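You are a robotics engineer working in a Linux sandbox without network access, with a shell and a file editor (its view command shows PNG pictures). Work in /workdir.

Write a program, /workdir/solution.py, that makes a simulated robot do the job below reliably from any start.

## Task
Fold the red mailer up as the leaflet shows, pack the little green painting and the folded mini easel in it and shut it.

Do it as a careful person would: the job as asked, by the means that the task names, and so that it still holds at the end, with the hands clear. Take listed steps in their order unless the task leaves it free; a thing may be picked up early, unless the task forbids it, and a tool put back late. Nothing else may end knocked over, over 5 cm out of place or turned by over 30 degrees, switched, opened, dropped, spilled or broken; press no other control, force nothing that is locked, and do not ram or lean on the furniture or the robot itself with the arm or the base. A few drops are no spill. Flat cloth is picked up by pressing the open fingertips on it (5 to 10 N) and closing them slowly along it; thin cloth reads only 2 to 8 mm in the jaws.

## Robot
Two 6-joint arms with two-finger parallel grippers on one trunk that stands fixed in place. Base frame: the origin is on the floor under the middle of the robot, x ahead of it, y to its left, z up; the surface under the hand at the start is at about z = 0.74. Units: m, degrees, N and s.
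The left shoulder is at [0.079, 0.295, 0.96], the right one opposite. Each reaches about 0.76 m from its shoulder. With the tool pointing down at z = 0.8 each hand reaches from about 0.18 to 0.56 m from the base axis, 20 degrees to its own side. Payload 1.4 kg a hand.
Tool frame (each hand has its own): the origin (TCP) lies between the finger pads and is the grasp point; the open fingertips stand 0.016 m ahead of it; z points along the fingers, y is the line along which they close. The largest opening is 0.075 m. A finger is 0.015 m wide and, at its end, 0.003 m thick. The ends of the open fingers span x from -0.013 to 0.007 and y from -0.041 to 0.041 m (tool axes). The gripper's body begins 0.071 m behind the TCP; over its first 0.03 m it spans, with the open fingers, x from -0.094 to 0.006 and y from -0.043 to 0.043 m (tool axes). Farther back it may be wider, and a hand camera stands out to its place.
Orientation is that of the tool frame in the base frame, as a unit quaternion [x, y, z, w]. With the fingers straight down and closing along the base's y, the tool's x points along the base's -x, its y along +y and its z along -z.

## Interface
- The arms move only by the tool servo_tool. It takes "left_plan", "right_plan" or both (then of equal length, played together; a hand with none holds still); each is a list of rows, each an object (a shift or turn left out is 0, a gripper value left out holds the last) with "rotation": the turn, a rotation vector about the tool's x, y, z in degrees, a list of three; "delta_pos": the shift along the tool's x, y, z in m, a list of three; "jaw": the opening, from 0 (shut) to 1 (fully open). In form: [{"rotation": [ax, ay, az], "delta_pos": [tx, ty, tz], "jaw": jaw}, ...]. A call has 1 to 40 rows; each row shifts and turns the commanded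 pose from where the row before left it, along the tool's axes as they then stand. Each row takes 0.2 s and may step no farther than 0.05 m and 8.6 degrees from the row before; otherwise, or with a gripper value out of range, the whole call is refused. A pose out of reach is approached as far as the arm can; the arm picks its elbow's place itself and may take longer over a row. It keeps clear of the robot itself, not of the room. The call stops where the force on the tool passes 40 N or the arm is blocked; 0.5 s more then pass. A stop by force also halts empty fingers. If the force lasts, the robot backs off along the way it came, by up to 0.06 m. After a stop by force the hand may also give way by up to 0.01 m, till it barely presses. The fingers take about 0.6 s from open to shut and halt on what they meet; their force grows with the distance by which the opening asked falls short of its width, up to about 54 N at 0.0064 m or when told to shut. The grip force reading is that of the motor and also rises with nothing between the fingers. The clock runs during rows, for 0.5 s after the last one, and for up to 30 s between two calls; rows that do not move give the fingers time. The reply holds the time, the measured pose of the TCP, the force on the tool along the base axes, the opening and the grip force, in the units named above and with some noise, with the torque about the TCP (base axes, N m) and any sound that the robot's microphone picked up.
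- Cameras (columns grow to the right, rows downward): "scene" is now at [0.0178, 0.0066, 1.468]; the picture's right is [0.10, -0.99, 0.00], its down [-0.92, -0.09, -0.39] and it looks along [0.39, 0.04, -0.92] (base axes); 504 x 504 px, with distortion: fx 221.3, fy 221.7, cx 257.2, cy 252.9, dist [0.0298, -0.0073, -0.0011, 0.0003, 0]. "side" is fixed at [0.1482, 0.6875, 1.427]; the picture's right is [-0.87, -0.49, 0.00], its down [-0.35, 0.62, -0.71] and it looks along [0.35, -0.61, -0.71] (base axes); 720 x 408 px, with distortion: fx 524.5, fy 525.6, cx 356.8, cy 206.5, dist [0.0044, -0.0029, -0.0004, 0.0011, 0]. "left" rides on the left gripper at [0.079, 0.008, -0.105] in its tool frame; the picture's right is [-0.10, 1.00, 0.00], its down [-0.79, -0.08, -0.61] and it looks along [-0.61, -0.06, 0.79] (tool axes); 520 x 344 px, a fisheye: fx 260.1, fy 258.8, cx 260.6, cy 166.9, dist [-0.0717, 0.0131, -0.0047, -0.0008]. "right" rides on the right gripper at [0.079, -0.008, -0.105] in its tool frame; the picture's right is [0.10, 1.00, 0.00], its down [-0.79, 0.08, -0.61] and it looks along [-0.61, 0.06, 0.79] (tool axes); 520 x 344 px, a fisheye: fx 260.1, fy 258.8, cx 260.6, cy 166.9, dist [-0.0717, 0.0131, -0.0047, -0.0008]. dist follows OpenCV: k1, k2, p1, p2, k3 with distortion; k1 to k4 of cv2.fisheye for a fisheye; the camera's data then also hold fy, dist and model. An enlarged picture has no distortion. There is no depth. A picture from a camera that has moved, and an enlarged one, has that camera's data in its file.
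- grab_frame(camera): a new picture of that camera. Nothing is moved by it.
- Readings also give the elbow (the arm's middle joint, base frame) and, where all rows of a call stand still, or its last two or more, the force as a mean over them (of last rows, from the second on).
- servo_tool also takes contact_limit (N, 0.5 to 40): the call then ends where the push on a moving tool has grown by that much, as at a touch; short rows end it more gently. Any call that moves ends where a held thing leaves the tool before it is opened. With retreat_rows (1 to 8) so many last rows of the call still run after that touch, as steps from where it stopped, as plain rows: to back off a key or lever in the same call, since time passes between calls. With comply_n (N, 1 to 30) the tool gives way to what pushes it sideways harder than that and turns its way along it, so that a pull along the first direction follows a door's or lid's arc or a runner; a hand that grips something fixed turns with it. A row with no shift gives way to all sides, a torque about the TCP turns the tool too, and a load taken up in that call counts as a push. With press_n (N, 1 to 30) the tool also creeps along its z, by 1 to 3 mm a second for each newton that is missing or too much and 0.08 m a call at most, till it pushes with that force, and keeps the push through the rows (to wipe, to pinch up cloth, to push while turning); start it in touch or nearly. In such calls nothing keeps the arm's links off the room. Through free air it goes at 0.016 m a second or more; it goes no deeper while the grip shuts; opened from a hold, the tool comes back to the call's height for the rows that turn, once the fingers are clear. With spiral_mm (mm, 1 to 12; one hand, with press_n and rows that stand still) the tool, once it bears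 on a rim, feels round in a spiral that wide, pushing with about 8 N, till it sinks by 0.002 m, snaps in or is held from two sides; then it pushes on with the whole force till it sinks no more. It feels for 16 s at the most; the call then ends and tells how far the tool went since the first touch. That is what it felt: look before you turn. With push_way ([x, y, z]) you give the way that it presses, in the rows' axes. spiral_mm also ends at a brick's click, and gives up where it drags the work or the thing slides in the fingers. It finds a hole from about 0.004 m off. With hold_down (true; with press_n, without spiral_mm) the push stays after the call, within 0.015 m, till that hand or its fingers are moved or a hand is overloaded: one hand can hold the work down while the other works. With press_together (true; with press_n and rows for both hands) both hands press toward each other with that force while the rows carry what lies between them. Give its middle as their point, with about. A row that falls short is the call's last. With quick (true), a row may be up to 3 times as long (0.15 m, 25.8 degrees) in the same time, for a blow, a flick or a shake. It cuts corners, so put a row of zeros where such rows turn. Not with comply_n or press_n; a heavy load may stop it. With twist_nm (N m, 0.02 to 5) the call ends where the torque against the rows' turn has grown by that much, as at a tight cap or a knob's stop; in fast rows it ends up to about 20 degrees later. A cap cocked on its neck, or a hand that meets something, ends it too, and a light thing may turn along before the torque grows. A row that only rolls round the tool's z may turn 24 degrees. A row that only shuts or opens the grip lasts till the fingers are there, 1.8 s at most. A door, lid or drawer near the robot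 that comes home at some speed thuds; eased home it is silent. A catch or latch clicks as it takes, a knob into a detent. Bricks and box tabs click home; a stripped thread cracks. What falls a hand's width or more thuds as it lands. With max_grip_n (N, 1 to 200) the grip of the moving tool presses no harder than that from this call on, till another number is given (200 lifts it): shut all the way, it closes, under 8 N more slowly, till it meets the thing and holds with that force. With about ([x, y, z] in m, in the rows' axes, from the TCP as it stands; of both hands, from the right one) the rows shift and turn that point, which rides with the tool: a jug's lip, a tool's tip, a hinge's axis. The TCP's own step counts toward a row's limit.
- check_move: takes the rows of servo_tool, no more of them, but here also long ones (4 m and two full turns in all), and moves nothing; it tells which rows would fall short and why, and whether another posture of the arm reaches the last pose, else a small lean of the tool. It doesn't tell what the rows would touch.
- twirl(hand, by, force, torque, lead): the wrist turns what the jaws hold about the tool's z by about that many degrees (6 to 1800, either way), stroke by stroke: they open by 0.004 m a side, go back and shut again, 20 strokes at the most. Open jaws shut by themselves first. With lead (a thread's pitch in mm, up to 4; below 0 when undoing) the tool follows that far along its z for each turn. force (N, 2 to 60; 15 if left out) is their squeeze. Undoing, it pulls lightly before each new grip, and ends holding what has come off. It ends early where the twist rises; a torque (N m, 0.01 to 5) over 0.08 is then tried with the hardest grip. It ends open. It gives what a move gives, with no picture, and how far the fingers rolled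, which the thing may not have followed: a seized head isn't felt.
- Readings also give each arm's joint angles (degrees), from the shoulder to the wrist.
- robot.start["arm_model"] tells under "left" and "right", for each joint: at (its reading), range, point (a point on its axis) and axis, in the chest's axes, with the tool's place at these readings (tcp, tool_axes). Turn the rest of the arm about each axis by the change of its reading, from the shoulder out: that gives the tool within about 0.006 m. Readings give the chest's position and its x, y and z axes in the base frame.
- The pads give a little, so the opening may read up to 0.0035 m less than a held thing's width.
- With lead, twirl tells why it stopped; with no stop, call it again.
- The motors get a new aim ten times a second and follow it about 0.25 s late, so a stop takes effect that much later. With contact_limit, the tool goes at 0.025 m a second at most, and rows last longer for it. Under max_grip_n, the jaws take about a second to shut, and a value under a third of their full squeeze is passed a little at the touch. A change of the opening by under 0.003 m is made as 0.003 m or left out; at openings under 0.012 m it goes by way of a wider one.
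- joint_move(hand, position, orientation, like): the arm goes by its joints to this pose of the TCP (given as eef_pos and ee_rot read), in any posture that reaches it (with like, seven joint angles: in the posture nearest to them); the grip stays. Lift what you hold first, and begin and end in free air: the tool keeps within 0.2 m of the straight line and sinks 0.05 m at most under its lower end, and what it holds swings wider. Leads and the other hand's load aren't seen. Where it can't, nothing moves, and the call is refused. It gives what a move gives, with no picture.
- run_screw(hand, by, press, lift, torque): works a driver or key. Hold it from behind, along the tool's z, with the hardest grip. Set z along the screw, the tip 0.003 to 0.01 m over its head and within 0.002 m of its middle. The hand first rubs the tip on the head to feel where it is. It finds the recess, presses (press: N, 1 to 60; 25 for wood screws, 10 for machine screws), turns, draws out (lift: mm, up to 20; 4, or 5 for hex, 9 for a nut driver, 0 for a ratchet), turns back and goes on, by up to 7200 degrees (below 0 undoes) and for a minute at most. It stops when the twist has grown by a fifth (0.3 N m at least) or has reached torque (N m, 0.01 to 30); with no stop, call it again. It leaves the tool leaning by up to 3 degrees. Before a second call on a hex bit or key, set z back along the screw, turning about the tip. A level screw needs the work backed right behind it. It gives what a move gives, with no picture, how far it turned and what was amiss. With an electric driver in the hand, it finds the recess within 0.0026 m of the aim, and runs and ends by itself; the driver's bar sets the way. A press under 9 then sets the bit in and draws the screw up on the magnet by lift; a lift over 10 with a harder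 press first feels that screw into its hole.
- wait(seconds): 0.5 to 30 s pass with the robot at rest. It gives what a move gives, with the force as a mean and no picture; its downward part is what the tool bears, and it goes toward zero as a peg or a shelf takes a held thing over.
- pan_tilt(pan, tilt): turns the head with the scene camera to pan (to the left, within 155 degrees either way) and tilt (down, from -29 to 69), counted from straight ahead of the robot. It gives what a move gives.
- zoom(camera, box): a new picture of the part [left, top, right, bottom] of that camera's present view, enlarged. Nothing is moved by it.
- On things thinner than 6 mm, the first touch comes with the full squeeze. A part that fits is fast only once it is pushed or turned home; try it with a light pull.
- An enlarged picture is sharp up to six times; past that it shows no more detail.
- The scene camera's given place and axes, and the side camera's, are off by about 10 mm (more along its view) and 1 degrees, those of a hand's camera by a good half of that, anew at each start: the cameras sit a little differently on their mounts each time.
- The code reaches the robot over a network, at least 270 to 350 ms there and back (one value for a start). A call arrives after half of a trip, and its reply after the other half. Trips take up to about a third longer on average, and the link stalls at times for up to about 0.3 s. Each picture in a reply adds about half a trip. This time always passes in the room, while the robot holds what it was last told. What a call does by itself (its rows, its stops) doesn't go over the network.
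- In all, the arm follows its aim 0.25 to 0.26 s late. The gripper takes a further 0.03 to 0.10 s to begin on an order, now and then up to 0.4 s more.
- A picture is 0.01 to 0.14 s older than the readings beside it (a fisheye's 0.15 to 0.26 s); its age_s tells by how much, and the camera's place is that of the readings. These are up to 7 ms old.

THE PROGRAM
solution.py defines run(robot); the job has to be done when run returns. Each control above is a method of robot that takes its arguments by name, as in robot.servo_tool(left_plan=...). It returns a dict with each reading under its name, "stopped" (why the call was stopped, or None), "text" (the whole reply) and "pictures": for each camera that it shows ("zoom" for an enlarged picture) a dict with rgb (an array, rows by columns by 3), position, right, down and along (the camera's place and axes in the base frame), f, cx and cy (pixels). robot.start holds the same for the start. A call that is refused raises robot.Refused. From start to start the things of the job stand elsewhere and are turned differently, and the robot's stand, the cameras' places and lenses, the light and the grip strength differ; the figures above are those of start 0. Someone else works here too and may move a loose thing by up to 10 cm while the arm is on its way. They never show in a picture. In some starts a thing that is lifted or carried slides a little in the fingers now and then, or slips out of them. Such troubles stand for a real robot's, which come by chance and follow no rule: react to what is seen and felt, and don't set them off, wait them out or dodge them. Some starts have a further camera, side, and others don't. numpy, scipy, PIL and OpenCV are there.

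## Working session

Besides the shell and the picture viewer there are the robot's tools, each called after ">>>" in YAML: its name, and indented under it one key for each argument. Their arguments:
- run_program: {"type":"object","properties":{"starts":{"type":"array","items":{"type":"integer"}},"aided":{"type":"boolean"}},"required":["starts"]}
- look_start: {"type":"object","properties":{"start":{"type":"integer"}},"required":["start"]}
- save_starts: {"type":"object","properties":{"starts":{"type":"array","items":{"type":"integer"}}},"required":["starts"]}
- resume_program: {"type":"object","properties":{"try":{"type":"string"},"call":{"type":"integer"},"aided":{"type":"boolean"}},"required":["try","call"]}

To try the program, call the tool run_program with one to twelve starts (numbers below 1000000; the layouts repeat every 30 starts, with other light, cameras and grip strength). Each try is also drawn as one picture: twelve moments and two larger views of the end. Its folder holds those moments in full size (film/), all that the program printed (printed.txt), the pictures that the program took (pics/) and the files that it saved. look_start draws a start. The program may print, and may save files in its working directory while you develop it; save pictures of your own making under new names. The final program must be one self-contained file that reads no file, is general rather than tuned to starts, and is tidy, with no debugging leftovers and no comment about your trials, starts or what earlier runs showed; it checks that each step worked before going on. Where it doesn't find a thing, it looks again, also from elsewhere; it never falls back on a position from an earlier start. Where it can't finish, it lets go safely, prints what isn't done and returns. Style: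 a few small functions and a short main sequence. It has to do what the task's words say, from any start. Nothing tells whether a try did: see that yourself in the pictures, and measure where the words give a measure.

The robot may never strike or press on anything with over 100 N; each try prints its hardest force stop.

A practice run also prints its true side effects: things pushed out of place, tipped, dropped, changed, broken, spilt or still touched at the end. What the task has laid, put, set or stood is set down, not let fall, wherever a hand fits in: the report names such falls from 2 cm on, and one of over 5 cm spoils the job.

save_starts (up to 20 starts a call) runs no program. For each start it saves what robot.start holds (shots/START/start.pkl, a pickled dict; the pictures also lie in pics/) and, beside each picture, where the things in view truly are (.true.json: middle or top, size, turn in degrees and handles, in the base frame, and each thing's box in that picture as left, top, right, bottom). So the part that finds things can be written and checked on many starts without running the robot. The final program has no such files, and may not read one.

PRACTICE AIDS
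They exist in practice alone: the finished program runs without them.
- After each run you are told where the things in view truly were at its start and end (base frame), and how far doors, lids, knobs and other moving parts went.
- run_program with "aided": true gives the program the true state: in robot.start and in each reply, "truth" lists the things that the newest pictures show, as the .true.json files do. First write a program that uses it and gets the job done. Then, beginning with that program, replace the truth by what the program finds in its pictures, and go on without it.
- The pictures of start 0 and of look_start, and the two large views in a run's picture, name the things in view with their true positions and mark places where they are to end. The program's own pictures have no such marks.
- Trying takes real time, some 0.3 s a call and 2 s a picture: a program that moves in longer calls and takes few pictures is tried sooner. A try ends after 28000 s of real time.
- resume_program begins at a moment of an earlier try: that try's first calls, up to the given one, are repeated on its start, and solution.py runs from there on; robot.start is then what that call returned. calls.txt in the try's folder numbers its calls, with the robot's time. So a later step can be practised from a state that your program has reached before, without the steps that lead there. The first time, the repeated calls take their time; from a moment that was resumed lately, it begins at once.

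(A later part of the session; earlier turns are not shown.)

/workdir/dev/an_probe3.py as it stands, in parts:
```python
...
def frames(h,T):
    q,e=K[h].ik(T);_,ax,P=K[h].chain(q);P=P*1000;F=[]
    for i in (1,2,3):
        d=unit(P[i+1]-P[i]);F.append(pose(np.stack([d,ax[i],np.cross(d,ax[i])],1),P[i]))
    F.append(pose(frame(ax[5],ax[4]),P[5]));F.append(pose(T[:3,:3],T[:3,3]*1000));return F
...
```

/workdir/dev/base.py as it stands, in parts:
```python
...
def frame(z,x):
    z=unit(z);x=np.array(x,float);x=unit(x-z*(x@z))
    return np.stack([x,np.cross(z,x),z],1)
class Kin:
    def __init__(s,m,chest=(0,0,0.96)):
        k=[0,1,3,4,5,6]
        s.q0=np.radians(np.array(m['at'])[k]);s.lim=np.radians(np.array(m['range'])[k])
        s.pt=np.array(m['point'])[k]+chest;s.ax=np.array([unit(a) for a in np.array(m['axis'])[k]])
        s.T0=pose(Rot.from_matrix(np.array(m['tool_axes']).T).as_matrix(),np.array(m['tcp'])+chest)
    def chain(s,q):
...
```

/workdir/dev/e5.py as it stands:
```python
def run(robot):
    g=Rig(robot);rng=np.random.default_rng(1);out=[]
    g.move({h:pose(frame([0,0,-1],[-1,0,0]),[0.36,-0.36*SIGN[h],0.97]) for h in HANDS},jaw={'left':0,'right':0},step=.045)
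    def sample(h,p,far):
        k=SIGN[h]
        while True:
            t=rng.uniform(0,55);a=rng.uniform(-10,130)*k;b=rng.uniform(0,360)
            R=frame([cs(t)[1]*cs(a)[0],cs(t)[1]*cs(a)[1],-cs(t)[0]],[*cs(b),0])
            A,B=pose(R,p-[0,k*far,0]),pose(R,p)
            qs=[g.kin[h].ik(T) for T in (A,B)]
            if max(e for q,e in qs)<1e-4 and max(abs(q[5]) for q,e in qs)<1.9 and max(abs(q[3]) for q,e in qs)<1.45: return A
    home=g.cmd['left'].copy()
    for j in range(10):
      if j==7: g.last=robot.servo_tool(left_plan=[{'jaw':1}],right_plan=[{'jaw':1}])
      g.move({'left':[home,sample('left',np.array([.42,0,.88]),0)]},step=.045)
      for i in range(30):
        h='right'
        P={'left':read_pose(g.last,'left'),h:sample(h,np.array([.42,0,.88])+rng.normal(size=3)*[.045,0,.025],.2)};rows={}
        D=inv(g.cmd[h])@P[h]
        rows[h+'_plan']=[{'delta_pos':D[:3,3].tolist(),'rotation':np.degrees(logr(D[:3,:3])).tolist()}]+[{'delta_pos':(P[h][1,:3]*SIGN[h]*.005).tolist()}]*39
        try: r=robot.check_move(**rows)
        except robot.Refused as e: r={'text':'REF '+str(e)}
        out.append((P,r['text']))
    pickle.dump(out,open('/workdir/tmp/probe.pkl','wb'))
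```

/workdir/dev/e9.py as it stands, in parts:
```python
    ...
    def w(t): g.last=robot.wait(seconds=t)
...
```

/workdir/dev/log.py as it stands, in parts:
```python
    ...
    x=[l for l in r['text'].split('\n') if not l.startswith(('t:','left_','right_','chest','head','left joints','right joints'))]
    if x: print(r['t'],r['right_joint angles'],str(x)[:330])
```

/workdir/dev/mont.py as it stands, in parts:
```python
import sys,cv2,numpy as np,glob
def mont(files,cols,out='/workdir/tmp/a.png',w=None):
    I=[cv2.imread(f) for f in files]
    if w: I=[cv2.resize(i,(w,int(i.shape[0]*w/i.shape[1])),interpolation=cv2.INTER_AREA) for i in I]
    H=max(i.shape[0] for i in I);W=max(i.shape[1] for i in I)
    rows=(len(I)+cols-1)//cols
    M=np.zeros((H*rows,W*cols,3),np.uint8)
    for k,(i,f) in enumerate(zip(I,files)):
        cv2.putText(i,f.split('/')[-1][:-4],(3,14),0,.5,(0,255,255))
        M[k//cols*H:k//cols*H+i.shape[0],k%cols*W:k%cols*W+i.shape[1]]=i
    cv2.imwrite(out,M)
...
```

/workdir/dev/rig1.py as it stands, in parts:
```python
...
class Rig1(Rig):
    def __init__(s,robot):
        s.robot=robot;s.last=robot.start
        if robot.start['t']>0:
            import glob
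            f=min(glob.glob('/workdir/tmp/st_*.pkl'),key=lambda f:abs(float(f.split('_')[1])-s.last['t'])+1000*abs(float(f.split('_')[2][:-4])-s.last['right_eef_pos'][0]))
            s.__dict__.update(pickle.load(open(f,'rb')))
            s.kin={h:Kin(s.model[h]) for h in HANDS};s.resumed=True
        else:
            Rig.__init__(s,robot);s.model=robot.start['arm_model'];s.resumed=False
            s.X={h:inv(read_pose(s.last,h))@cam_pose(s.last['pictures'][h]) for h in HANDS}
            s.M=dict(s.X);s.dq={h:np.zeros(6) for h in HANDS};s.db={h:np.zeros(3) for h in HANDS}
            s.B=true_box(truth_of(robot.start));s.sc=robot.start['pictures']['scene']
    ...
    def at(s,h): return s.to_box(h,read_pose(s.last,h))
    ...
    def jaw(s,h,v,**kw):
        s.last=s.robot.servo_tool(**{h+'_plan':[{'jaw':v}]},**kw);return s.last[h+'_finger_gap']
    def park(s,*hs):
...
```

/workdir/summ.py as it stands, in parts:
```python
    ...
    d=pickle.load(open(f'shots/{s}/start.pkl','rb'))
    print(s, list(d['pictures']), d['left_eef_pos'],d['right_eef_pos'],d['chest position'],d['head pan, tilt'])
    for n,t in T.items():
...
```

```bash
mkdir -p /workdir/src; cd /workdir; cat > src/a_geo.py <<'E'
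"""Fold the red mailer, pack the painting and the easel in it and shut it.

Lengths are in millimetres and angles in degrees. The mailer's own frame has its origin
under the middle of its base: u runs to its right wall, v to its lid and z up. Hand
motions are written for the right hand in that frame and mirrored for the left one.
"""
from dataclasses import dataclass, replace

import cv2
import numpy as np
from scipy.optimize import least_squares
from scipy.spatial.transform import Rotation

UP = np.array([0.0, 0.0, 1.0])


class Failed(Exception):
    """A step could not be done."""


# ---------------------------------------------------------------- geometry

def unit(v):
    v = np.asarray(v, float)
    return v / np.linalg.norm(v, axis=-1, keepdims=True).clip(1e-12)


def cos(a):
    return np.cos(np.radians(a))


def sin(a):
    return np.sin(np.radians(a))


def wrap(a, period=360):
    return (a + period / 2) % period - period / 2


def spin(w):
    """Rotation matrix of a rotation vector in degrees."""
    return cv2.Rodrigues(np.radians(np.asarray(w, float)))[0]


def unspin(R):
    return Rotation.from_matrix(R).as_rotvec(degrees=True)


def pose(R=np.eye(3), p=(0, 0, 0)):
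    T = np.eye(4)
    T[:3, :3], T[:3, 3] = R, p
    return T


def planar(x, y, yaw, z=0.0):
    return pose(spin(UP * yaw), (x, y, z))


def inverse(T):
    return pose(T[:3, :3].T, -T[:3, :3].T @ T[:3, 3])


def apply(T, points):
    return np.asarray(points, float) @ T[:3, :3].T + T[:3, 3]


def axes(z, x):
    """Right-handed axes with this z, and x as near to the given one as it can be."""
    z, x = unit(z), np.asarray(x, float)
    x = unit(x - z * (x @ z))
    return np.stack([x, np.cross(z, x), z], 1)


E
cat > src/b_arm.py <<'E'
# ---------------------------------------------------------------- arms

JOINTS = [0, 1, 3, 4, 5, 6]
STIFFNESS = np.radians([450e3, 330e3, 330e3, 20e3, 18e3, 10e3])    # N mm per degree
FRICTION_LAG = np.array([0.0, 0.25, 0.25, 0.5, 0.5, 0.8])
TIP = np.array([0.0, 0.0, 16.0])
FULL_GAP = 75.0


@dataclass
class Goal:
    """A place for the point between the fingertips, with the force that it is to exert."""
    at: np.ndarray
    R: np.ndarray
    push: np.ndarray
    gap: float

    def moved(self, T):
        return Goal(apply(T, self.at), T[:3, :3] @ self.R, T[:3, :3] @ self.push, self.gap)

    def raised(self, by):
        return replace(self, at=self.at + UP * by, push=np.zeros(3))

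    def toward(self, other, t):
        R = self.R @ spin(t * unspin(self.R.T @ other.R))
        return Goal(self.at + t * (other.at - self.at), R, self.push + t * (other.push - self.push),
                    self.gap + t * (other.gap - self.gap))


def goal(at, z=(0, 0, -1), x=(0, -1, 0), push=(0, 0, 0), gap=0.0, point=(0, 0, 0)):
    """Fingers along z, camera toward x, and `point` (tool axes, from the tips) at `at`."""
    R = axes(z, x)
    return Goal(np.asarray(at, float) - R @ np.asarray(point, float), R, np.asarray(push, float), gap)


class Arm:
    """Kinematics of one arm, and what is known of the errors in its readings."""

    def __init__(self, name, start):
        model = start["arm_model"][name]
        chest = pose(np.array(start["chest axes"]).T, np.array(start["chest position"]) * 1000)
        self.name, self.side = name, 1 if name == "right" else -1
        self.zero = np.array(model["at"])[JOINTS]
        self.limits = np.array(model["range"])[JOINTS].T
        self.points = apply(chest, np.array(model["point"])[JOINTS] * 1000)
        self.axes = unit(np.array(model["axis"])[JOINTS]) @ chest[:3, :3].T
        tool = Rotation.from_matrix(np.array(model["tool_axes"]).T).as_matrix()
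        self.tool = chest @ pose(tool, np.array(model["tcp"]) * 1000)
        self.offsets, self.shift, self.lag = np.zeros(6), np.zeros(3), np.zeros(6)
        self.read(start)
        self.anchor()

    def chain(self, q):
        """Tool pose, joint axes and joint points at the joint angles q."""
        R, p, joint_axes, joint_points = np.eye(3), np.zeros(3), [], []
        for axis, point, angle in zip(self.axes, self.points, q - self.zero):
            joint_axes.append(R @ axis)
            joint_points.append(R @ point + p)
            turn = spin(axis * angle)
            p, R = p + R @ (point - turn @ point), R @ turn
        return pose(R, p) @ self.tool, np.array(joint_axes), np.array(joint_points)

    def solve(self, target, q):
        """Joint angles for a tool pose, from the guess q, and whether they reach it."""
        for _ in range(40):
            T, joint_axes, joint_points = self.chain(q)
            miss = np.r_[target[:3, 3] - T[:3, 3], 3 * unspin(target[:3, :3] @ T[:3, :3].T)]
            if np.abs(miss).max() < 0.03:
                break
            J = np.vstack([np.radians(np.cross(joint_axes, T[:3, 3] - joint_points)).T, 3 * joint_axes.T])
            step = np.linalg.solve(J.T @ J + 0.003 * np.eye(6), J.T @ miss)
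            q = np.clip(q + step * min(1, 20 / np.abs(step).max()), *self.limits)
        return q, np.linalg.norm(miss) < 1

    def posture(self, g, guess=(0, 40, 100, 45, 90, 0)):
        """True joint angles that put the fingers at a goal in the base frame."""
        return self.solve(pose(g.R, g.at - g.R @ TIP - self.shift), np.array(guess, float))

    def read(self, reply):
        R = Rotation.from_quat(reply[self.name + "_ee_rot"]).as_matrix()
        self.reading = pose(R, np.array(reply[self.name + "_eef_pos"]) * 1000)
        self.q = self.solve(self.reading, np.array(reply[self.name + "_joint angles"])[JOINTS])[0]
        self.gap = reply[self.name + "_finger_gap"] * 1000
        self.force = np.array(reply[self.name + "_force"])

    def true_pose(self, q=None):
        return pose(p=self.shift) @ self.chain((self.q if q is None else q) + self.offsets)[0]

    def anchor(self):
        """Take the measured pose as the commanded one, as the robot does after a stop."""
        T = self.true_pose()
        self.command, self.aimed = self.reading, self.q + self.offsets
        self.goal = Goal(apply(T, TIP), T[:3, :3], np.zeros(3), min(max(self.gap, 0), FULL_GAP))

    def row(self, g):
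        """The servo row to a nearby goal, allowing for the joints' give and friction."""
        q, reached = self.posture(g, self.aimed)
        if not reached:
            raise Failed(f"the {self.name} hand cannot reach {g.at.round()}")
        T, joint_axes, joint_points = self.chain(q)
        torque = np.cross(joint_axes, apply(T, TIP) - joint_points) @ g.push
        self.lag = np.clip(self.lag + 2 * (q - self.aimed), -FRICTION_LAG, FRICTION_LAG)
        sent = np.clip(q + torque / STIFFNESS + self.lag - self.offsets, self.limits[0] + 0.5, self.limits[1] - 0.5)
        command = self.chain(sent)[0]
        step = inverse(self.command) @ command
        self.command, self.aimed, self.goal = command, q, g
        return {"delta_pos": (step[:3, 3] / 1000).tolist(), "rotation": unspin(step[:3, :3]).tolist(),
                "jaw": float(np.clip(g.gap / FULL_GAP, 0, 1))}

    def path(self, goals, pace):
        """Goals no farther apart than `pace` along straight lines through the given ones."""
        path, last = [], self.goal
        for g in goals:
            turn = np.linalg.norm(unspin(last.R.T @ g.R))
            length = np.linalg.norm(g.at - last.at) + 1.5 * np.linalg.norm(g.push - last.push)
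            n = int(max(length / pace, turn / min(6.5, pace / 2), abs(g.gap - last.gap) / min(20, 2 * pace))) + 1
            path += [last.toward(g, (i + 1) / n) for i in range(n)]
            last = g
        return path


E
cat > src/c_model.py <<'E'
# ---------------------------------------------------------------- the mailer

CARD = 2.8


@dataclass
class Panel:
    """A flat part of the blank: its outline, and the crease that joins it to its parent."""
    parent: str
    pivot: tuple
    outward: tuple
    outline: np.ndarray


def blank_panels():
    def both_halves(half):
        half = np.array(half, float)
        return np.vstack([half, half[::-1] * [-1, 1]])

    ear = np.array([(85, 59.5), (134, 59.5), (137, 63), (137, 98), (112, 112), (85, 113.5)])
    wing = np.array([(77.5, 117), (92, 122), (106, 134), (117, 148), (127, 165), (127, 201), (77.5, 218)])
    flap = [(72.5, 225), (72.5, 256), (70.8, 264.4), (66.1, 271.6), (58.9, 276.3), (50.5, 278)]
    panels = {
        "base": Panel("", (0, 0), (0, 0), both_halves([(88.2, -56.5), (88.2, 56.5)])),
        "front": Panel("base", (0, -56.5), (0, -1), both_halves([(4, -105.8), (9, -110), (10.5, -115.5), (85, -115.5), (85, -56.5)])),
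        "back": Panel("base", (0, 56.5), (0, 1), both_halves([(85, 56.5), (85, 115.7)])),
        "lid": Panel("back", (0, 115.7), (0, 1), both_halves([(77.5, 115.7), (77.5, 225)])),
        "flap": Panel("lid", (0, 225), (0, 1), both_halves(flap)),
    }
    for side, s in (("right", 1), ("left", -1)):
        for name, parent, crease, outline in (
                ("front ear", "front", 85, ear[::-1] * [1, -1]),
                ("back ear", "back", 85, ear),
                ("wing", "lid", 77.5, wing),
                ("outer", "base", 88.2, [(88.2, -57.3), (147.2, -57.3), (147.2, 57.3), (88.2, 57.3)]),
                ("top", side + " outer", 147.2, [(147.2, -53.5), (154, -53.5), (154, 53.5), (147.2, 53.5)]),
                ("inner", side + " top", 154, [(154, -53.5), (210.5, -50.5), (210.5, 50.5), (154, 53.5)])):
            panels[f"{side} {name}"] = Panel(parent, (s * crease, 0), (s, 0), (np.array(outline) * [s, 1])[::s])
    return panels


PANELS = blank_panels()
CREASES = list(PANELS)[1:]


def folded(angles):
    """For each panel, the transform from the flat blank to its place at these crease angles."""
    places = {"base": np.eye(4)}
    for name in CREASES:
        panel = PANELS[name]
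        R = spin(np.array([panel.outward[1], -panel.outward[0], 0]) * angles[name])
        pivot = np.array([*panel.pivot, CARD / 2])
        places[name] = places[panel.parent] @ pose(R, pivot - R @ pivot)
    return places


E
cat > dev/sim.py <<'E'
"""Own rough physics model with the robot's interface."""
import mujoco, pickle, numpy as np, cv2, copy, collections
from scipy.spatial import ConvexHull
for f in ('a_geo','b_arm','c_model'): exec(open(f'/workdir/src/{f}.py').read())
np.set_printoptions(precision=1,suppress=True,linewidth=200)
def S(a): return ' '.join('%.6g'%x for x in np.ravel(a))
LIMIT={'front':95,'back':95,'lid':120,'flap':175,'ear':175,'wing':175,'outer':95,'top':100,'inner':100}
LEN={'front':170,'back':170,'lid':155,'flap':145,'ear':54,'wing':101,'outer':113,'top':107,'inner':107}
def finger_parts():
    sec=lambda z,t,x0:[(x,y,z) for x in (x0,6) for y in (0,t)]
    L=[(16,.8,-4.5),(15,1.8,-6),(-14,6.5,-35),(-33,14,-54),(-46,21,-76),(-52,22,-94),(-68,22,-94)]
    return [np.array(sum((sec(*L[i]) for i in ii),[]),float) for ii in ((0,1,2),(2,3),(3,4),(4,5,6))]
class Sim:
    class Refused(Exception): pass
    def __init__(s,box=(380,0,-90),angles={},seed=0,err=0.,my=1.0,mu=.9,items=True,verbose=True):
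        rng=np.random.default_rng(seed);s.verbose=verbose
        st=pickle.load(open('/workdir/shots/14/start.pkl','rb'));s.st=st
        s.arms={h:Arm(h,st) for h in ('left','right')};s.meshes={}
        def mesh(name,V,attr,col):
            V=np.array(V,float);s.meshes[name]=(V,ConvexHull(V).simplices,col);return f'<geom name="{name}" type="mesh" mesh="{name}" {attr}/>'
        def cyl(a,b,r):
            R=axes(np.subtract(b,a),[.3,.5,.1]);t=np.arange(0,360,36);c=np.c_[cos(t),sin(t),0*t]@R.T*r;return np.vstack([c+a,c+b])
        def cub(lo,hi): return [(x,y,z) for x in (lo[0],hi[0]) for y in (lo[1],hi[1]) for z in (lo[2],hi[2])]
        X='';act='';eq=''
        for h,a in s.arms.items():
            bit=2 if h=='left' else 4;c=f'contype="{bit}" conaffinity="{9+6-bit}" priority="1" friction="{mu}" mass="0.02"'
            H=h[0].upper();off=rng.normal(size=3)*err*[1,1,.5]
            X+=f'<body pos="{S(off/1000)}" gravcomp="1">'
            for i in range(6):
                k=np.degrees(STIFFNESS[i])/1000
                X+=f'<body gravcomp="1"><inertial pos="{S(a.points[i]/1000)}" mass=".2" diaginertia="1e-3 1e-3 1e-3"/><joint name="{h}{i}" pos="{S(a.points[i]/1000)}" axis="{S(a.axes[i])}" damping="{k*.06}" armature="{k*.0005}" frictionloss="{k*np.radians(FRICTION_LAG[i]+.04)*rng.uniform(1-.2*err,1+.2*err)}"/>'
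                act+=f'<position joint="{h}{i}" kp="{k*(1-.1*(err>0))}"/>'
                if i in (1,2,3,4): X+=mesh(f'{H}.link{i}',cyl(a.points[i],a.points[i+1],32),c,(200,200,200) if i<3 else (80,80,80))
            T=a.tool;q=Rotation.from_matrix(T[:3,:3]).as_quat()[[3,0,1,2]]
            X+=f'<body name="{h}" gravcomp="1" pos="{S(T[:3,3]/1000)}" quat="{S(q)}">'
            g=(90,90,90);y=8*-a.side
            X+=mesh(H+'.plate',cub((-94,-40,-90),(6,40,-68)),c,g)+mesh(H+'.motor',cyl((-44,0,-90),(-44,0,-195),29),c,g)+mesh(H+'.stalk',cub((-20,-7,-128),(80,7,-114)),c,g)+mesh(H+'.cam',cub((72,y-14,-132),(104,y+14,-100)),c,g)
            for k,n in ((1,'a'),(-1,'b')):
                X+=f'<body gravcomp="1"><joint name="{h}{n}" type="slide" axis="0 {k} 0" range="0 .0375" damping="400" armature="5"/>'+''.join(mesh(f'{H}.{n}{i}',V*[1,k,1],c,(60,70,110) if k>0 else (70,70,70)) for i,V in enumerate(finger_parts()))+'</body>'
            act+=f'<position joint="{h}a" kp="34000" forcerange="-108 108"/>';eq+=f'<joint joint1="{h}a" joint2="{h}b" solref=".004 1" solimp=".99 .999 .001"/>'
            X+='</body>'*8
        def panel(n):
            p=PANELS[n];o=p.outline.copy()
            if n=='base': o=o*[87/88.2,1]
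            x=mesh(n,np.vstack([np.c_[o,np.full(len(o),z)] for z in (.05,CARD-.05)]),'contype="8" conaffinity="9" density="160" friction=".4"',(215,70,60))
            if p.parent:
                x=f'<body name="{n}"><joint name="{n}" pos="{S(np.r_[p.pivot,CARD/2]/1000)}" axis="{p.outward[1]} {-p.outward[0]} 0" range="0 {LIMIT[n.split()[-1]]}" damping="{LEN[n.split()[-1]]*3e-5}" armature="2e-5" stiffness="1" solreflimit=".004 1"/>'+x
            return x+''.join(panel(c) for c in PANELS if PANELS[c].parent==n)+'</body>'
        X+=f'<body name="base" pos="{box[0]/1000} {box[1]/1000} .74" euler="0 0 {box[2]}"><freejoint name="box"/>'+panel('base')
        for side,k in (('right',1),('left',-1)): eq+=f'<connect name="{side}" body1="{side} inner" body2="base" anchor="{k*.213} 0 .0014" active="false" solref=".01 1"/>'
        if items:
            for n,sz,p in (('painting',(26,37.5,8.5),(.33,-.33)),('easel',(24,45,9),(.5,-.33))):
                X+=f'<body name="{n}" pos="{S(p)} {.74+sz[2]/1000}"><freejoint/>'+mesh(n,cub(-np.array(sz),sz),'contype="8" conaffinity="9" mass=".025" friction=".5"',(150,190,60))+'</body>'
        xml=f'''<mujoco><option timestep=".002" integrator="implicitfast" cone="elliptic" impratio="10" noslip_iterations="3"/><default><geom solref=".004 1" solimp=".99 .999 .001"/></default>
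        <asset>{''.join(f'<mesh name="{n}" vertex="{S(v[0]/1000)}"/>' for n,v in s.meshes.items())}</asset>
        <worldbody><geom name="table" type="plane" size="1 1 1" pos="0 0 .74" friction=".4"/>{X}</worldbody><actuator>{act}</actuator><equality>{eq}</equality></mujoco>'''
        s.m=m=mujoco.MjModel.from_xml_string(xml);s.d=d=mujoco.MjData(m)
        for side,k in (('right',1),('left',-1)): m.eq(side).data[3:6]=[k*.0814,0,.0014]
        s.jid=np.array([m.joint(n).id for n in CREASES]);s.qa=m.jnt_qposadr[s.jid]
        s.My=np.array([LEN[n.split()[-1]] for n in CREASES])*1e-3*my;s.rest=np.array([angles.get(n,0.) for n in CREASES],float);d.qpos[s.qa]=np.radians(s.rest)
        s.cmd={h:a.chain(a.zero)[0] for h,a in s.arms.items()};s.qc={h:a.zero.copy() for h,a in s.arms.items()};s.jaw={h:1. for h in s.arms}
        for i,h in enumerate(s.arms):
            d.ctrl[7*i+6]=.0375
            for n in 'ab': d.joint(h+n).qpos=.0375
        s.touch={};s.frames=[];s.sounds=[];s.creases();mujoco.mj_forward(m,d);s.start=dict(st,**s.reply())
    def creases(s):
        th=np.degrees(s.d.qpos[s.qa]);r=np.maximum(s.rest,(th-11.5)/1.77)
        s.rest=r=np.minimum(r,(th+6.9)/(1-.6*.77))
        s.m.jnt_stiffness[s.jid]=s.My/np.radians(11.5+.77*r);s.m.qpos_spring[s.qa]=np.radians(r)
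    def body(s,n): b=s.d.body(n);return pose(b.xmat.reshape(3,3),b.xpos*1000)
    def angles(s): return dict(zip(CREASES,np.degrees(s.d.qpos[s.qa])))
    def advance(s,T,target=None):
        d,m=s.d,s.m;a=d.ctrl.copy();n=int(round(T/.01));f=np.zeros(6)
        for i in range(n):
            if target is not None: d.ctrl[:]=a+(target-a)*(i+1)/n
            s.creases();mujoco.mj_step(m,d,5)
            if i%5==4:
                acc=collections.defaultdict(float)
                for j,(g1,g2) in enumerate(d.contact.geom):
                    if m.geom_priority[g1] or m.geom_priority[g2]:
                        mujoco.mj_contactForce(m,d,j,f);acc['|'.join(sorted([m.geom(g1).name,m.geom(g2).name]))]+=np.linalg.norm(f[:3])
                for k,v in acc.items(): s.touch[k]=max(s.touch.get(k,0),v)
                for side,k in (('right',1),('left',-1)):
                    e=m.eq(side).id
                    if not d.eq_active[e] and np.linalg.norm(apply(inverse(s.body('base'))@s.body(side+' inner'),[k*213,0,1.4])-[k*81.4,0,1.4])<2: d.eq_active[e]=1;s.sounds.append('click')
    def reply(s):
        r={'t':s.d.time,'stopped':None,'text':' '.join(s.sounds)};s.sounds=[]
        for h,a in s.arms.items():
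            q=a.zero+np.degrees([s.d.joint(f'{h}{i}').qpos[0] for i in range(6)]);T,A,P=a.chain(q)
            J=np.vstack([np.cross(A,T[:3,3]-P).T/1000,A.T]);i=7*(h=='right')
            r.update({h+'_eef_pos':T[:3,3]/1000,h+'_ee_rot':Rotation.from_matrix(T[:3,:3]).as_quat(),h+'_joint angles':np.insert(q,2,0),h+'_finger_gap':2*s.d.joint(h+'a').qpos[0],h+'_force':-np.linalg.lstsq(J.T,s.d.actuator_force[i:i+6],rcond=1e-3)[0][:3]})
        return r
    def wait(s,seconds): s.advance(seconds);return s.reply()
    def gap(s):
        t=np.linspace(0,1,9)[:,None];r=np.repeat([62,62,50,50],9);B=[]
        for h,a in s.arms.items():
            P=a.chain(s.qc[h])[2];B.append(np.vstack([P[i]*(1-t)+P[i+1]*t for i in (1,2,3,4)]))
        return (np.linalg.norm(B[0][:,None]-B[1][None],axis=2)-r[:,None]-r[None]).min()
    def servo_tool(s,left_plan=None,right_plan=None,max_grip_n=None):
        plans={h:p for h,p in (('left',left_plan),('right',right_plan)) if p}
        for k in range(max(map(len,plans.values()))):
            c=s.d.ctrl.copy()
            for h,p in plans.items():
                r=p[k];a=s.arms[h];i=7*(h=='right')
                if max_grip_n: s.m.actuator_forcerange[i+6]=np.array([-2,2])*min(54,max_grip_n)
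                assert np.linalg.norm(r['delta_pos'])<=.05 and np.linalg.norm(r['rotation'])<=8.6,r
                s.cmd[h]=s.cmd[h]@pose(spin(r['rotation']),np.array(r['delta_pos'])*1000);s.qc[h],ok=a.solve(s.cmd[h],s.qc[h])
                mg=np.minimum(s.qc[h]-a.limits[0],a.limits[1]-s.qc[h])
                if mg.min()<6: key=f'!{h}J{mg.argmin()+1}';s.touch[key]=max(s.touch.get(key,0),6-mg.min())
                c[i:i+6]=np.radians(s.qc[h]-a.zero);c[i+6]=r['jaw']*.0375-.003*(r['jaw']==0)
            g=s.gap()
            if g<10: s.touch['!arms']=max(s.touch.get('!arms',0),10-g)
            s.advance(.2,c)
        s.advance(.3);return s.reply()
    def state(s):
        B=s.body('base');sh=lambda n:''.join(w[0] for w in n.split()) if ' ' in n else n
        return 'box %.0f %.0f %.0f y%.0f t%.0f '%(*B[:2,3],B[2,3]-740,np.degrees(np.arctan2(B[1,0],B[0,0])),np.degrees(np.arccos(min(1,B[2,2]))))+' '.join('%s=%.0f'%(sh(n),a) for n,a in s.angles().items() if abs(a)>2)
    def note(s,tag,draw=True):
        if s.verbose: print(f'{tag}: {s.state()} ::',' '.join('%s=%.0f'%(k.replace(' ','_'),v) for k,v in sorted(s.touch.items()) if v>.3))
        s.touch={}
        if draw and s.verbose: s.frames.append((tag,s.d.xpos.copy(),s.d.xmat.copy()))
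    def draw(s,fr,eye,at,W=440,H=340,f=900):
        tag,xp,xm=fr;R=axes(np.subtract(at,eye),np.cross(np.subtract(at,eye),UP));C=inverse(pose(R,eye))
        img=np.full((H,W,3),(150,185,155),'u1');Z=np.zeros((H,W))
        for n,(V,F,col) in s.meshes.items():
            b=s.m.geom(n).bodyid[0];P=apply(C@pose(xm[b].reshape(3,3),xp[b]*1000),V)
            if n[2:] in('link1','link2') or P[:,2].min()<30: continue
            uv=P[:,:2]/P[:,2:]*f+[W/2,H/2]
            for t in F:
                lo=np.maximum(uv[t].min(0).astype(int),0);hi=np.minimum(uv[t].max(0).astype(int)+2,[W,H])
                if (hi<=lo).any(): continue
                N=unit(np.cross(P[t[1]]-P[t[0]],P[t[2]]-P[t[0]]));dd=N@P[t[0]]
                if abs(dd)<1: continue
                mk=np.zeros((hi-lo)[::-1],'u1');cv2.fillConvexPoly(mk,((uv[t]-lo)*16).astype('i4'),1,shift=4)
                yy,xx=np.mgrid[lo[1]:hi[1],lo[0]:hi[0]];iz=np.minimum(((xx-W/2)/f*N[0]+(yy-H/2)/f*N[1]+N[2])/dd,1/P[t,2].min())
                z=Z[lo[1]:hi[1],lo[0]:hi[0]];k=(mk>0)&(iz>z);z[k]=iz[k]
                img[lo[1]:hi[1],lo[0]:hi[0]][k]=np.clip(np.array(col)*(.7+.45*np.sign(dd)*(N@unit([.5,.7,.5])))*(1+.08*(len(n)%3-1)),0,255)
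        cv2.putText(img,tag,(4,14),0,.5,(0,0,0));return img
    def film(s,pick=None,eye=(-450,-250,420),at=(0,0,40),cols=4,W=380,H=290,f=620):
        fr=s.frames if pick is None else [s.frames[i] for i in pick] if not isinstance(pick,slice) else s.frames[pick]
        c=s.body('base')[:3,3];im=[s.draw(x,c+eye,c+at,W,H,f) for x in fr];im+=[im[0]*0]*(-len(im)%cols)
        cv2.imwrite('/workdir/tmp/a.png',np.vstack([np.hstack(im[i:i+cols]) for i in range(0,len(im),cols)])[...,::-1])
E
python3 - <<'E'
import sys,time;sys.path.insert(0,'dev')
from sim import *
s=Sim(angles={'front':49,'back':49,'left back ear':85});t=time.time();s.wait(5);print(time.time()-t);s.note('a');s.film(cols=1)
E
```

```text
0.3681321144104004
a: box 380 -0 -0 y-90 t0 front=49 back=45 lbe=85 :: 
```

```bash
cd /workdir && ls -la . src dev && wc -l src/*.py dev/*.py && cat src/a_geo.py src/b_arm.py src/c_model.py
```

```text
.:
total 1783448
drwxr-xr-x  9 agent agent       4096 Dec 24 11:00 .
drwxr-xr-x 22 root  root        4096 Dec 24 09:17 ..
-rw-r--r--  1 agent agent        720 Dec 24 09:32 an1.py
-rw-r--r--  1 agent agent       1942 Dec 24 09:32 an2.py
-rw-r--r--  1 agent agent       1232 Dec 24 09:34 an3.py
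-rw-r--r--  1 agent agent        734 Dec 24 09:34 an4.py
-rw-r--r--  1 agent agent        908 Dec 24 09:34 an5.py
-rw-r--r--  1 agent agent        707 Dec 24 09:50 an6.py
drwxr-xr-x  2 agent agent       4096 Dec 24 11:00 dev
-rw-r--r--  1 agent agent        714 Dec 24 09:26 geo.py
-rwxr-xr-x  1 agent agent        182 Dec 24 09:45 last
-rw-r--r--  1 agent agent 1826146430 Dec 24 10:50 log.pkl
-rwxr-xr-x  1 agent agent        106 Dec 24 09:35 mk
-rw-r--r--  1 agent agent        899 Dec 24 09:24 mont.py
drwxr-xr-x  2 agent agent       4096 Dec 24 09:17 pics
drwxr-xr-x 34 agent agent       4096 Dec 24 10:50 runs
drwxr-xr-x 32 agent agent       4096 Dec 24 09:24 shots
-rw-r--r--  1 agent agent      15056 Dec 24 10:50 solution.py
drwxr-xr-x  2 agent agent       4096 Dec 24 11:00 src
drwxr-xr-x  3 agent agent       4096 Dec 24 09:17 start0
-rw-r--r--  1 agent agent        537 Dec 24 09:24 summ.py
drwxr-xr-x  5 agent agent       4096 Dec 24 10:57 tmp

dev:
total 104
drwxr-xr-x 2 agent agent  4096 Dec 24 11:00 .
drwxr-xr-x 9 agent agent  4096 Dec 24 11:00 ..
-rw-r--r-- 1 agent agent  1755 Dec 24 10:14 an_probe.py
-rw-r--r-- 1 agent agent  2136 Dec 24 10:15 an_probe2.py
-rw-r--r-- 1 agent agent  2247 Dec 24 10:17 an_probe3.py
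-rw-r--r-- 1 agent agent  3316 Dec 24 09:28 base.py
-rw-r--r-- 1 agent agent  1429 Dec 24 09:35 cal0.py
-rw-r--r-- 1 agent agent  1466 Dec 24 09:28 e1.py
-rw-r--r-- 1 agent agent  1496 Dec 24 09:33 e2.py
-rw-r--r-- 1 agent agent  1502 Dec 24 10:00 e3.py
-rw-r--r-- 1 agent agent  1439 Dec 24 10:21 e4.py
-rw-r--r-- 1 agent agent  1396 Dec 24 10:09 e5.py
-rw-r--r-- 1 agent agent  1491 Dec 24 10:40 e6.py
-rw-r--r-- 1 agent agent  2153 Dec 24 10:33 e7.py
-rw-r--r-- 1 agent agent  1967 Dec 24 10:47 e8.py
-rw-r--r-- 1 agent agent  1172 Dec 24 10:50 e9.py
-rw-r--r-- 1 agent agent   423 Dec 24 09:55 log.py
-rw-r--r-- 1 agent agent   602 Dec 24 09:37 mock.py
-rw-r--r-- 1 agent agent   653 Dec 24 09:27 mont.py
-rw-r--r-- 1 agent agent  1862 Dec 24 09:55 rig0.py
-rw-r--r-- 1 agent agent  4813 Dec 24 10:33 rig1.py
-rw-r--r-- 1 agent agent 11580 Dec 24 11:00 sim.py
-rw-r--r-- 1 agent agent  2464 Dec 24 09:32 vis0.py

src:
total 24
drwxr-xr-x 2 agent agent 4096 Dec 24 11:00 .
drwxr-xr-x 9 agent agent 4096 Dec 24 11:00 ..
-rw-r--r-- 1 agent agent 1721 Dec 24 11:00 a_geo.py
-rw-r--r-- 1 agent agent 5857 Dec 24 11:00 b_arm.py
-rw-r--r-- 1 agent agent 2407 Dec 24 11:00 c_model.py
   73 src/a_geo.py
  121 src/b_arm.py
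   56 src/c_model.py
   31 dev/an_probe.py
   34 dev/an_probe2.py
   33 dev/an_probe3.py
   75 dev/base.py
   26 dev/cal0.py
   25 dev/e1.py
   30 dev/e2.py
   29 dev/e3.py
   29 dev/e4.py
   24 dev/e5.py
   26 dev/e6.py
   33 dev/e7.py
   31 dev/e8.py
   22 dev/e9.py
    8 dev/log.py
   11 dev/mock.py
   13 dev/mont.py
   34 dev/rig0.py
   81 dev/rig1.py
  142 dev/sim.py
   40 dev/vis0.py
 1027 total
"""Fold the red mailer, pack the painting and the easel in it and shut it.

Lengths are in millimetres and angles in degrees. The mailer's own frame has its origin
under the middle of its base: u runs to its right wall, v to its lid and z up. Hand
motions are written for the right hand in that frame and mirrored for the left one.
"""
from dataclasses import dataclass, replace

import cv2
import numpy as np
from scipy.optimize import least_squares
from scipy.spatial.transform import Rotation

UP = np.array([0.0, 0.0, 1.0])


class Failed(Exception):
    """A step could not be done."""


# ---------------------------------------------------------------- geometry

def unit(v):
    v = np.asarray(v, float)
    return v / np.linalg.norm(v, axis=-1, keepdims=True).clip(1e-12)


def cos(a):
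    return np.cos(np.radians(a))


def sin(a):
    return np.sin(np.radians(a))


def wrap(a, period=360):
    return (a + period / 2) % period - period / 2


def spin(w):
    """Rotation matrix of a rotation vector in degrees."""
    return cv2.Rodrigues(np.radians(np.asarray(w, float)))[0]


def unspin(R):
    return Rotation.from_matrix(R).as_rotvec(degrees=True)


def pose(R=np.eye(3), p=(0, 0, 0)):
    T = np.eye(4)
    T[:3, :3], T[:3, 3] = R, p
    return T


def planar(x, y, yaw, z=0.0):
    return pose(spin(UP * yaw), (x, y, z))


def inverse(T):
    return pose(T[:3, :3].T, -T[:3, :3].T @ T[:3, 3])


def apply(T, points):
    return np.asarray(points, float) @ T[:3, :3].T + T[:3, 3]


def axes(z, x):
    """Right-handed axes with this z, and x as near to the given one as it can be."""
    z, x = unit(z), np.asarray(x, float)
    x = unit(x - z * (x @ z))
    return np.stack([x, np.cross(z, x), z], 1)


# ---------------------------------------------------------------- arms

JOINTS = [0, 1, 3, 4, 5, 6]
STIFFNESS = np.radians([450e3, 330e3, 330e3, 20e3, 18e3, 10e3])    # N mm per degree
FRICTION_LAG = np.array([0.0, 0.25, 0.25, 0.5, 0.5, 0.8])
TIP = np.array([0.0, 0.0, 16.0])
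FULL_GAP = 75.0


@dataclass
class Goal:
    """A place for the point between the fingertips, with the force that it is to exert."""
    at: np.ndarray
    R: np.ndarray
    push: np.ndarray
    gap: float

    def moved(self, T):
        return Goal(apply(T, self.at), T[:3, :3] @ self.R, T[:3, :3] @ self.push, self.gap)

    def raised(self, by):
        return replace(self, at=self.at + UP * by, push=np.zeros(3))

    def toward(self, other, t):
        R = self.R @ spin(t * unspin(self.R.T @ other.R))
        return Goal(self.at + t * (other.at - self.at), R, self.push + t * (other.push - self.push),
                    self.gap + t * (other.gap - self.gap))


def goal(at, z=(0, 0, -1), x=(0, -1, 0), push=(0, 0, 0), gap=0.0, point=(0, 0, 0)):
    """Fingers along z, camera toward x, and `point` (tool axes, from the tips) at `at`."""
    R = axes(z, x)
    return Goal(np.asarray(at, float) - R @ np.asarray(point, float), R, np.asarray(push, float), gap)


class Arm:
    """Kinematics of one arm, and what is known of the errors in its readings."""

    def __init__(self, name, start):
        model = start["arm_model"][name]
        chest = pose(np.array(start["chest axes"]).T, np.array(start["chest position"]) * 1000)
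        self.name, self.side = name, 1 if name == "right" else -1
        self.zero = np.array(model["at"])[JOINTS]
        self.limits = np.array(model["range"])[JOINTS].T
        self.points = apply(chest, np.array(model["point"])[JOINTS] * 1000)
        self.axes = unit(np.array(model["axis"])[JOINTS]) @ chest[:3, :3].T
        tool = Rotation.from_matrix(np.array(model["tool_axes"]).T).as_matrix()
        self.tool = chest @ pose(tool, np.array(model["tcp"]) * 1000)
        self.offsets, self.shift, self.lag = np.zeros(6), np.zeros(3), np.zeros(6)
        self.read(start)
        self.anchor()

    def chain(self, q):
        """Tool pose, joint axes and joint points at the joint angles q."""
        R, p, joint_axes, joint_points = np.eye(3), np.zeros(3), [], []
        for axis, point, angle in zip(self.axes, self.points, q - self.zero):
            joint_axes.append(R @ axis)
            joint_points.append(R @ point + p)
            turn = spin(axis * angle)
            p, R = p + R @ (point - turn @ point), R @ turn
        return pose(R, p) @ self.tool, np.array(joint_axes), np.array(joint_points)

    def solve(self, target, q):
        """Joint angles for a tool pose, from the guess q, and whether they reach it."""
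        for _ in range(40):
            T, joint_axes, joint_points = self.chain(q)
            miss = np.r_[target[:3, 3] - T[:3, 3], 3 * unspin(target[:3, :3] @ T[:3, :3].T)]
            if np.abs(miss).max() < 0.03:
                break
            J = np.vstack([np.radians(np.cross(joint_axes, T[:3, 3] - joint_points)).T, 3 * joint_axes.T])
            step = np.linalg.solve(J.T @ J + 0.003 * np.eye(6), J.T @ miss)
            q = np.clip(q + step * min(1, 20 / np.abs(step).max()), *self.limits)
        return q, np.linalg.norm(miss) < 1

    def posture(self, g, guess=(0, 40, 100, 45, 90, 0)):
        """True joint angles that put the fingers at a goal in the base frame."""
        return self.solve(pose(g.R, g.at - g.R @ TIP - self.shift), np.array(guess, float))

    def read(self, reply):
        R = Rotation.from_quat(reply[self.name + "_ee_rot"]).as_matrix()
        self.reading = pose(R, np.array(reply[self.name + "_eef_pos"]) * 1000)
        self.q = self.solve(self.reading, np.array(reply[self.name + "_joint angles"])[JOINTS])[0]
        self.gap = reply[self.name + "_finger_gap"] * 1000
        self.force = np.array(reply[self.name + "_force"])

    def true_pose(self, q=None):
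        return pose(p=self.shift) @ self.chain((self.q if q is None else q) + self.offsets)[0]

    def anchor(self):
        """Take the measured pose as the commanded one, as the robot does after a stop."""
        T = self.true_pose()
        self.command, self.aimed = self.reading, self.q + self.offsets
        self.goal = Goal(apply(T, TIP), T[:3, :3], np.zeros(3), min(max(self.gap, 0), FULL_GAP))

    def row(self, g):
        """The servo row to a nearby goal, allowing for the joints' give and friction."""
        q, reached = self.posture(g, self.aimed)
        if not reached:
            raise Failed(f"the {self.name} hand cannot reach {g.at.round()}")
        T, joint_axes, joint_points = self.chain(q)
        torque = np.cross(joint_axes, apply(T, TIP) - joint_points) @ g.push
        self.lag = np.clip(self.lag + 2 * (q - self.aimed), -FRICTION_LAG, FRICTION_LAG)
        sent = np.clip(q + torque / STIFFNESS + self.lag - self.offsets, self.limits[0] + 0.5, self.limits[1] - 0.5)
        command = self.chain(sent)[0]
        step = inverse(self.command) @ command
        self.command, self.aimed, self.goal = command, q, g
        return {"delta_pos": (step[:3, 3] / 1000).tolist(), "rotation": unspin(step[:3, :3]).tolist(),
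                "jaw": float(np.clip(g.gap / FULL_GAP, 0, 1))}

    def path(self, goals, pace):
        """Goals no farther apart than `pace` along straight lines through the given ones."""
        path, last = [], self.goal
        for g in goals:
            turn = np.linalg.norm(unspin(last.R.T @ g.R))
            length = np.linalg.norm(g.at - last.at) + 1.5 * np.linalg.norm(g.push - last.push)
            n = int(max(length / pace, turn / min(6.5, pace / 2), abs(g.gap - last.gap) / min(20, 2 * pace))) + 1
            path += [last.toward(g, (i + 1) / n) for i in range(n)]
            last = g
        return path


# ---------------------------------------------------------------- the mailer

CARD = 2.8


@dataclass
class Panel:
    """A flat part of the blank: its outline, and the crease that joins it to its parent."""
    parent: str
    pivot: tuple
    outward: tuple
    outline: np.ndarray


def blank_panels():
    def both_halves(half):
        half = np.array(half, float)
        return np.vstack([half, half[::-1] * [-1, 1]])

    ear = np.array([(85, 59.5), (134, 59.5), (137, 63), (137, 98), (112, 112), (85, 113.5)])
    wing = np.array([(77.5, 117), (92, 122), (106, 134), (117, 148), (127, 165), (127, 201), (77.5, 218)])
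    flap = [(72.5, 225), (72.5, 256), (70.8, 264.4), (66.1, 271.6), (58.9, 276.3), (50.5, 278)]
    panels = {
        "base": Panel("", (0, 0), (0, 0), both_halves([(88.2, -56.5), (88.2, 56.5)])),
        "front": Panel("base", (0, -56.5), (0, -1), both_halves([(4, -105.8), (9, -110), (10.5, -115.5), (85, -115.5), (85, -56.5)])),
        "back": Panel("base", (0, 56.5), (0, 1), both_halves([(85, 56.5), (85, 115.7)])),
        "lid": Panel("back", (0, 115.7), (0, 1), both_halves([(77.5, 115.7), (77.5, 225)])),
        "flap": Panel("lid", (0, 225), (0, 1), both_halves(flap)),
    }
    for side, s in (("right", 1), ("left", -1)):
        for name, parent, crease, outline in (
                ("front ear", "front", 85, ear[::-1] * [1, -1]),
                ("back ear", "back", 85, ear),
                ("wing", "lid", 77.5, wing),
                ("outer", "base", 88.2, [(88.2, -57.3), (147.2, -57.3), (147.2, 57.3), (88.2, 57.3)]),
                ("top", side + " outer", 147.2, [(147.2, -53.5), (154, -53.5), (154, 53.5), (147.2, 53.5)]),
                ("inner", side + " top", 154, [(154, -53.5), (210.5, -50.5), (210.5, 50.5), (154, 53.5)])):
            panels[f"{side} {name}"] = Panel(parent, (s * crease, 0), (s, 0), (np.array(outline) * [s, 1])[::s])
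    return panels


PANELS = blank_panels()
CREASES = list(PANELS)[1:]


def folded(angles):
    """For each panel, the transform from the flat blank to its place at these crease angles."""
    places = {"base": np.eye(4)}
    for name in CREASES:
        panel = PANELS[name]
        R = spin(np.array([panel.outward[1], -panel.outward[0], 0]) * angles[name])
        pivot = np.array([*panel.pivot, CARD / 2])
        places[name] = places[panel.parent] @ pose(R, pivot - R @ pivot)
    return places
```

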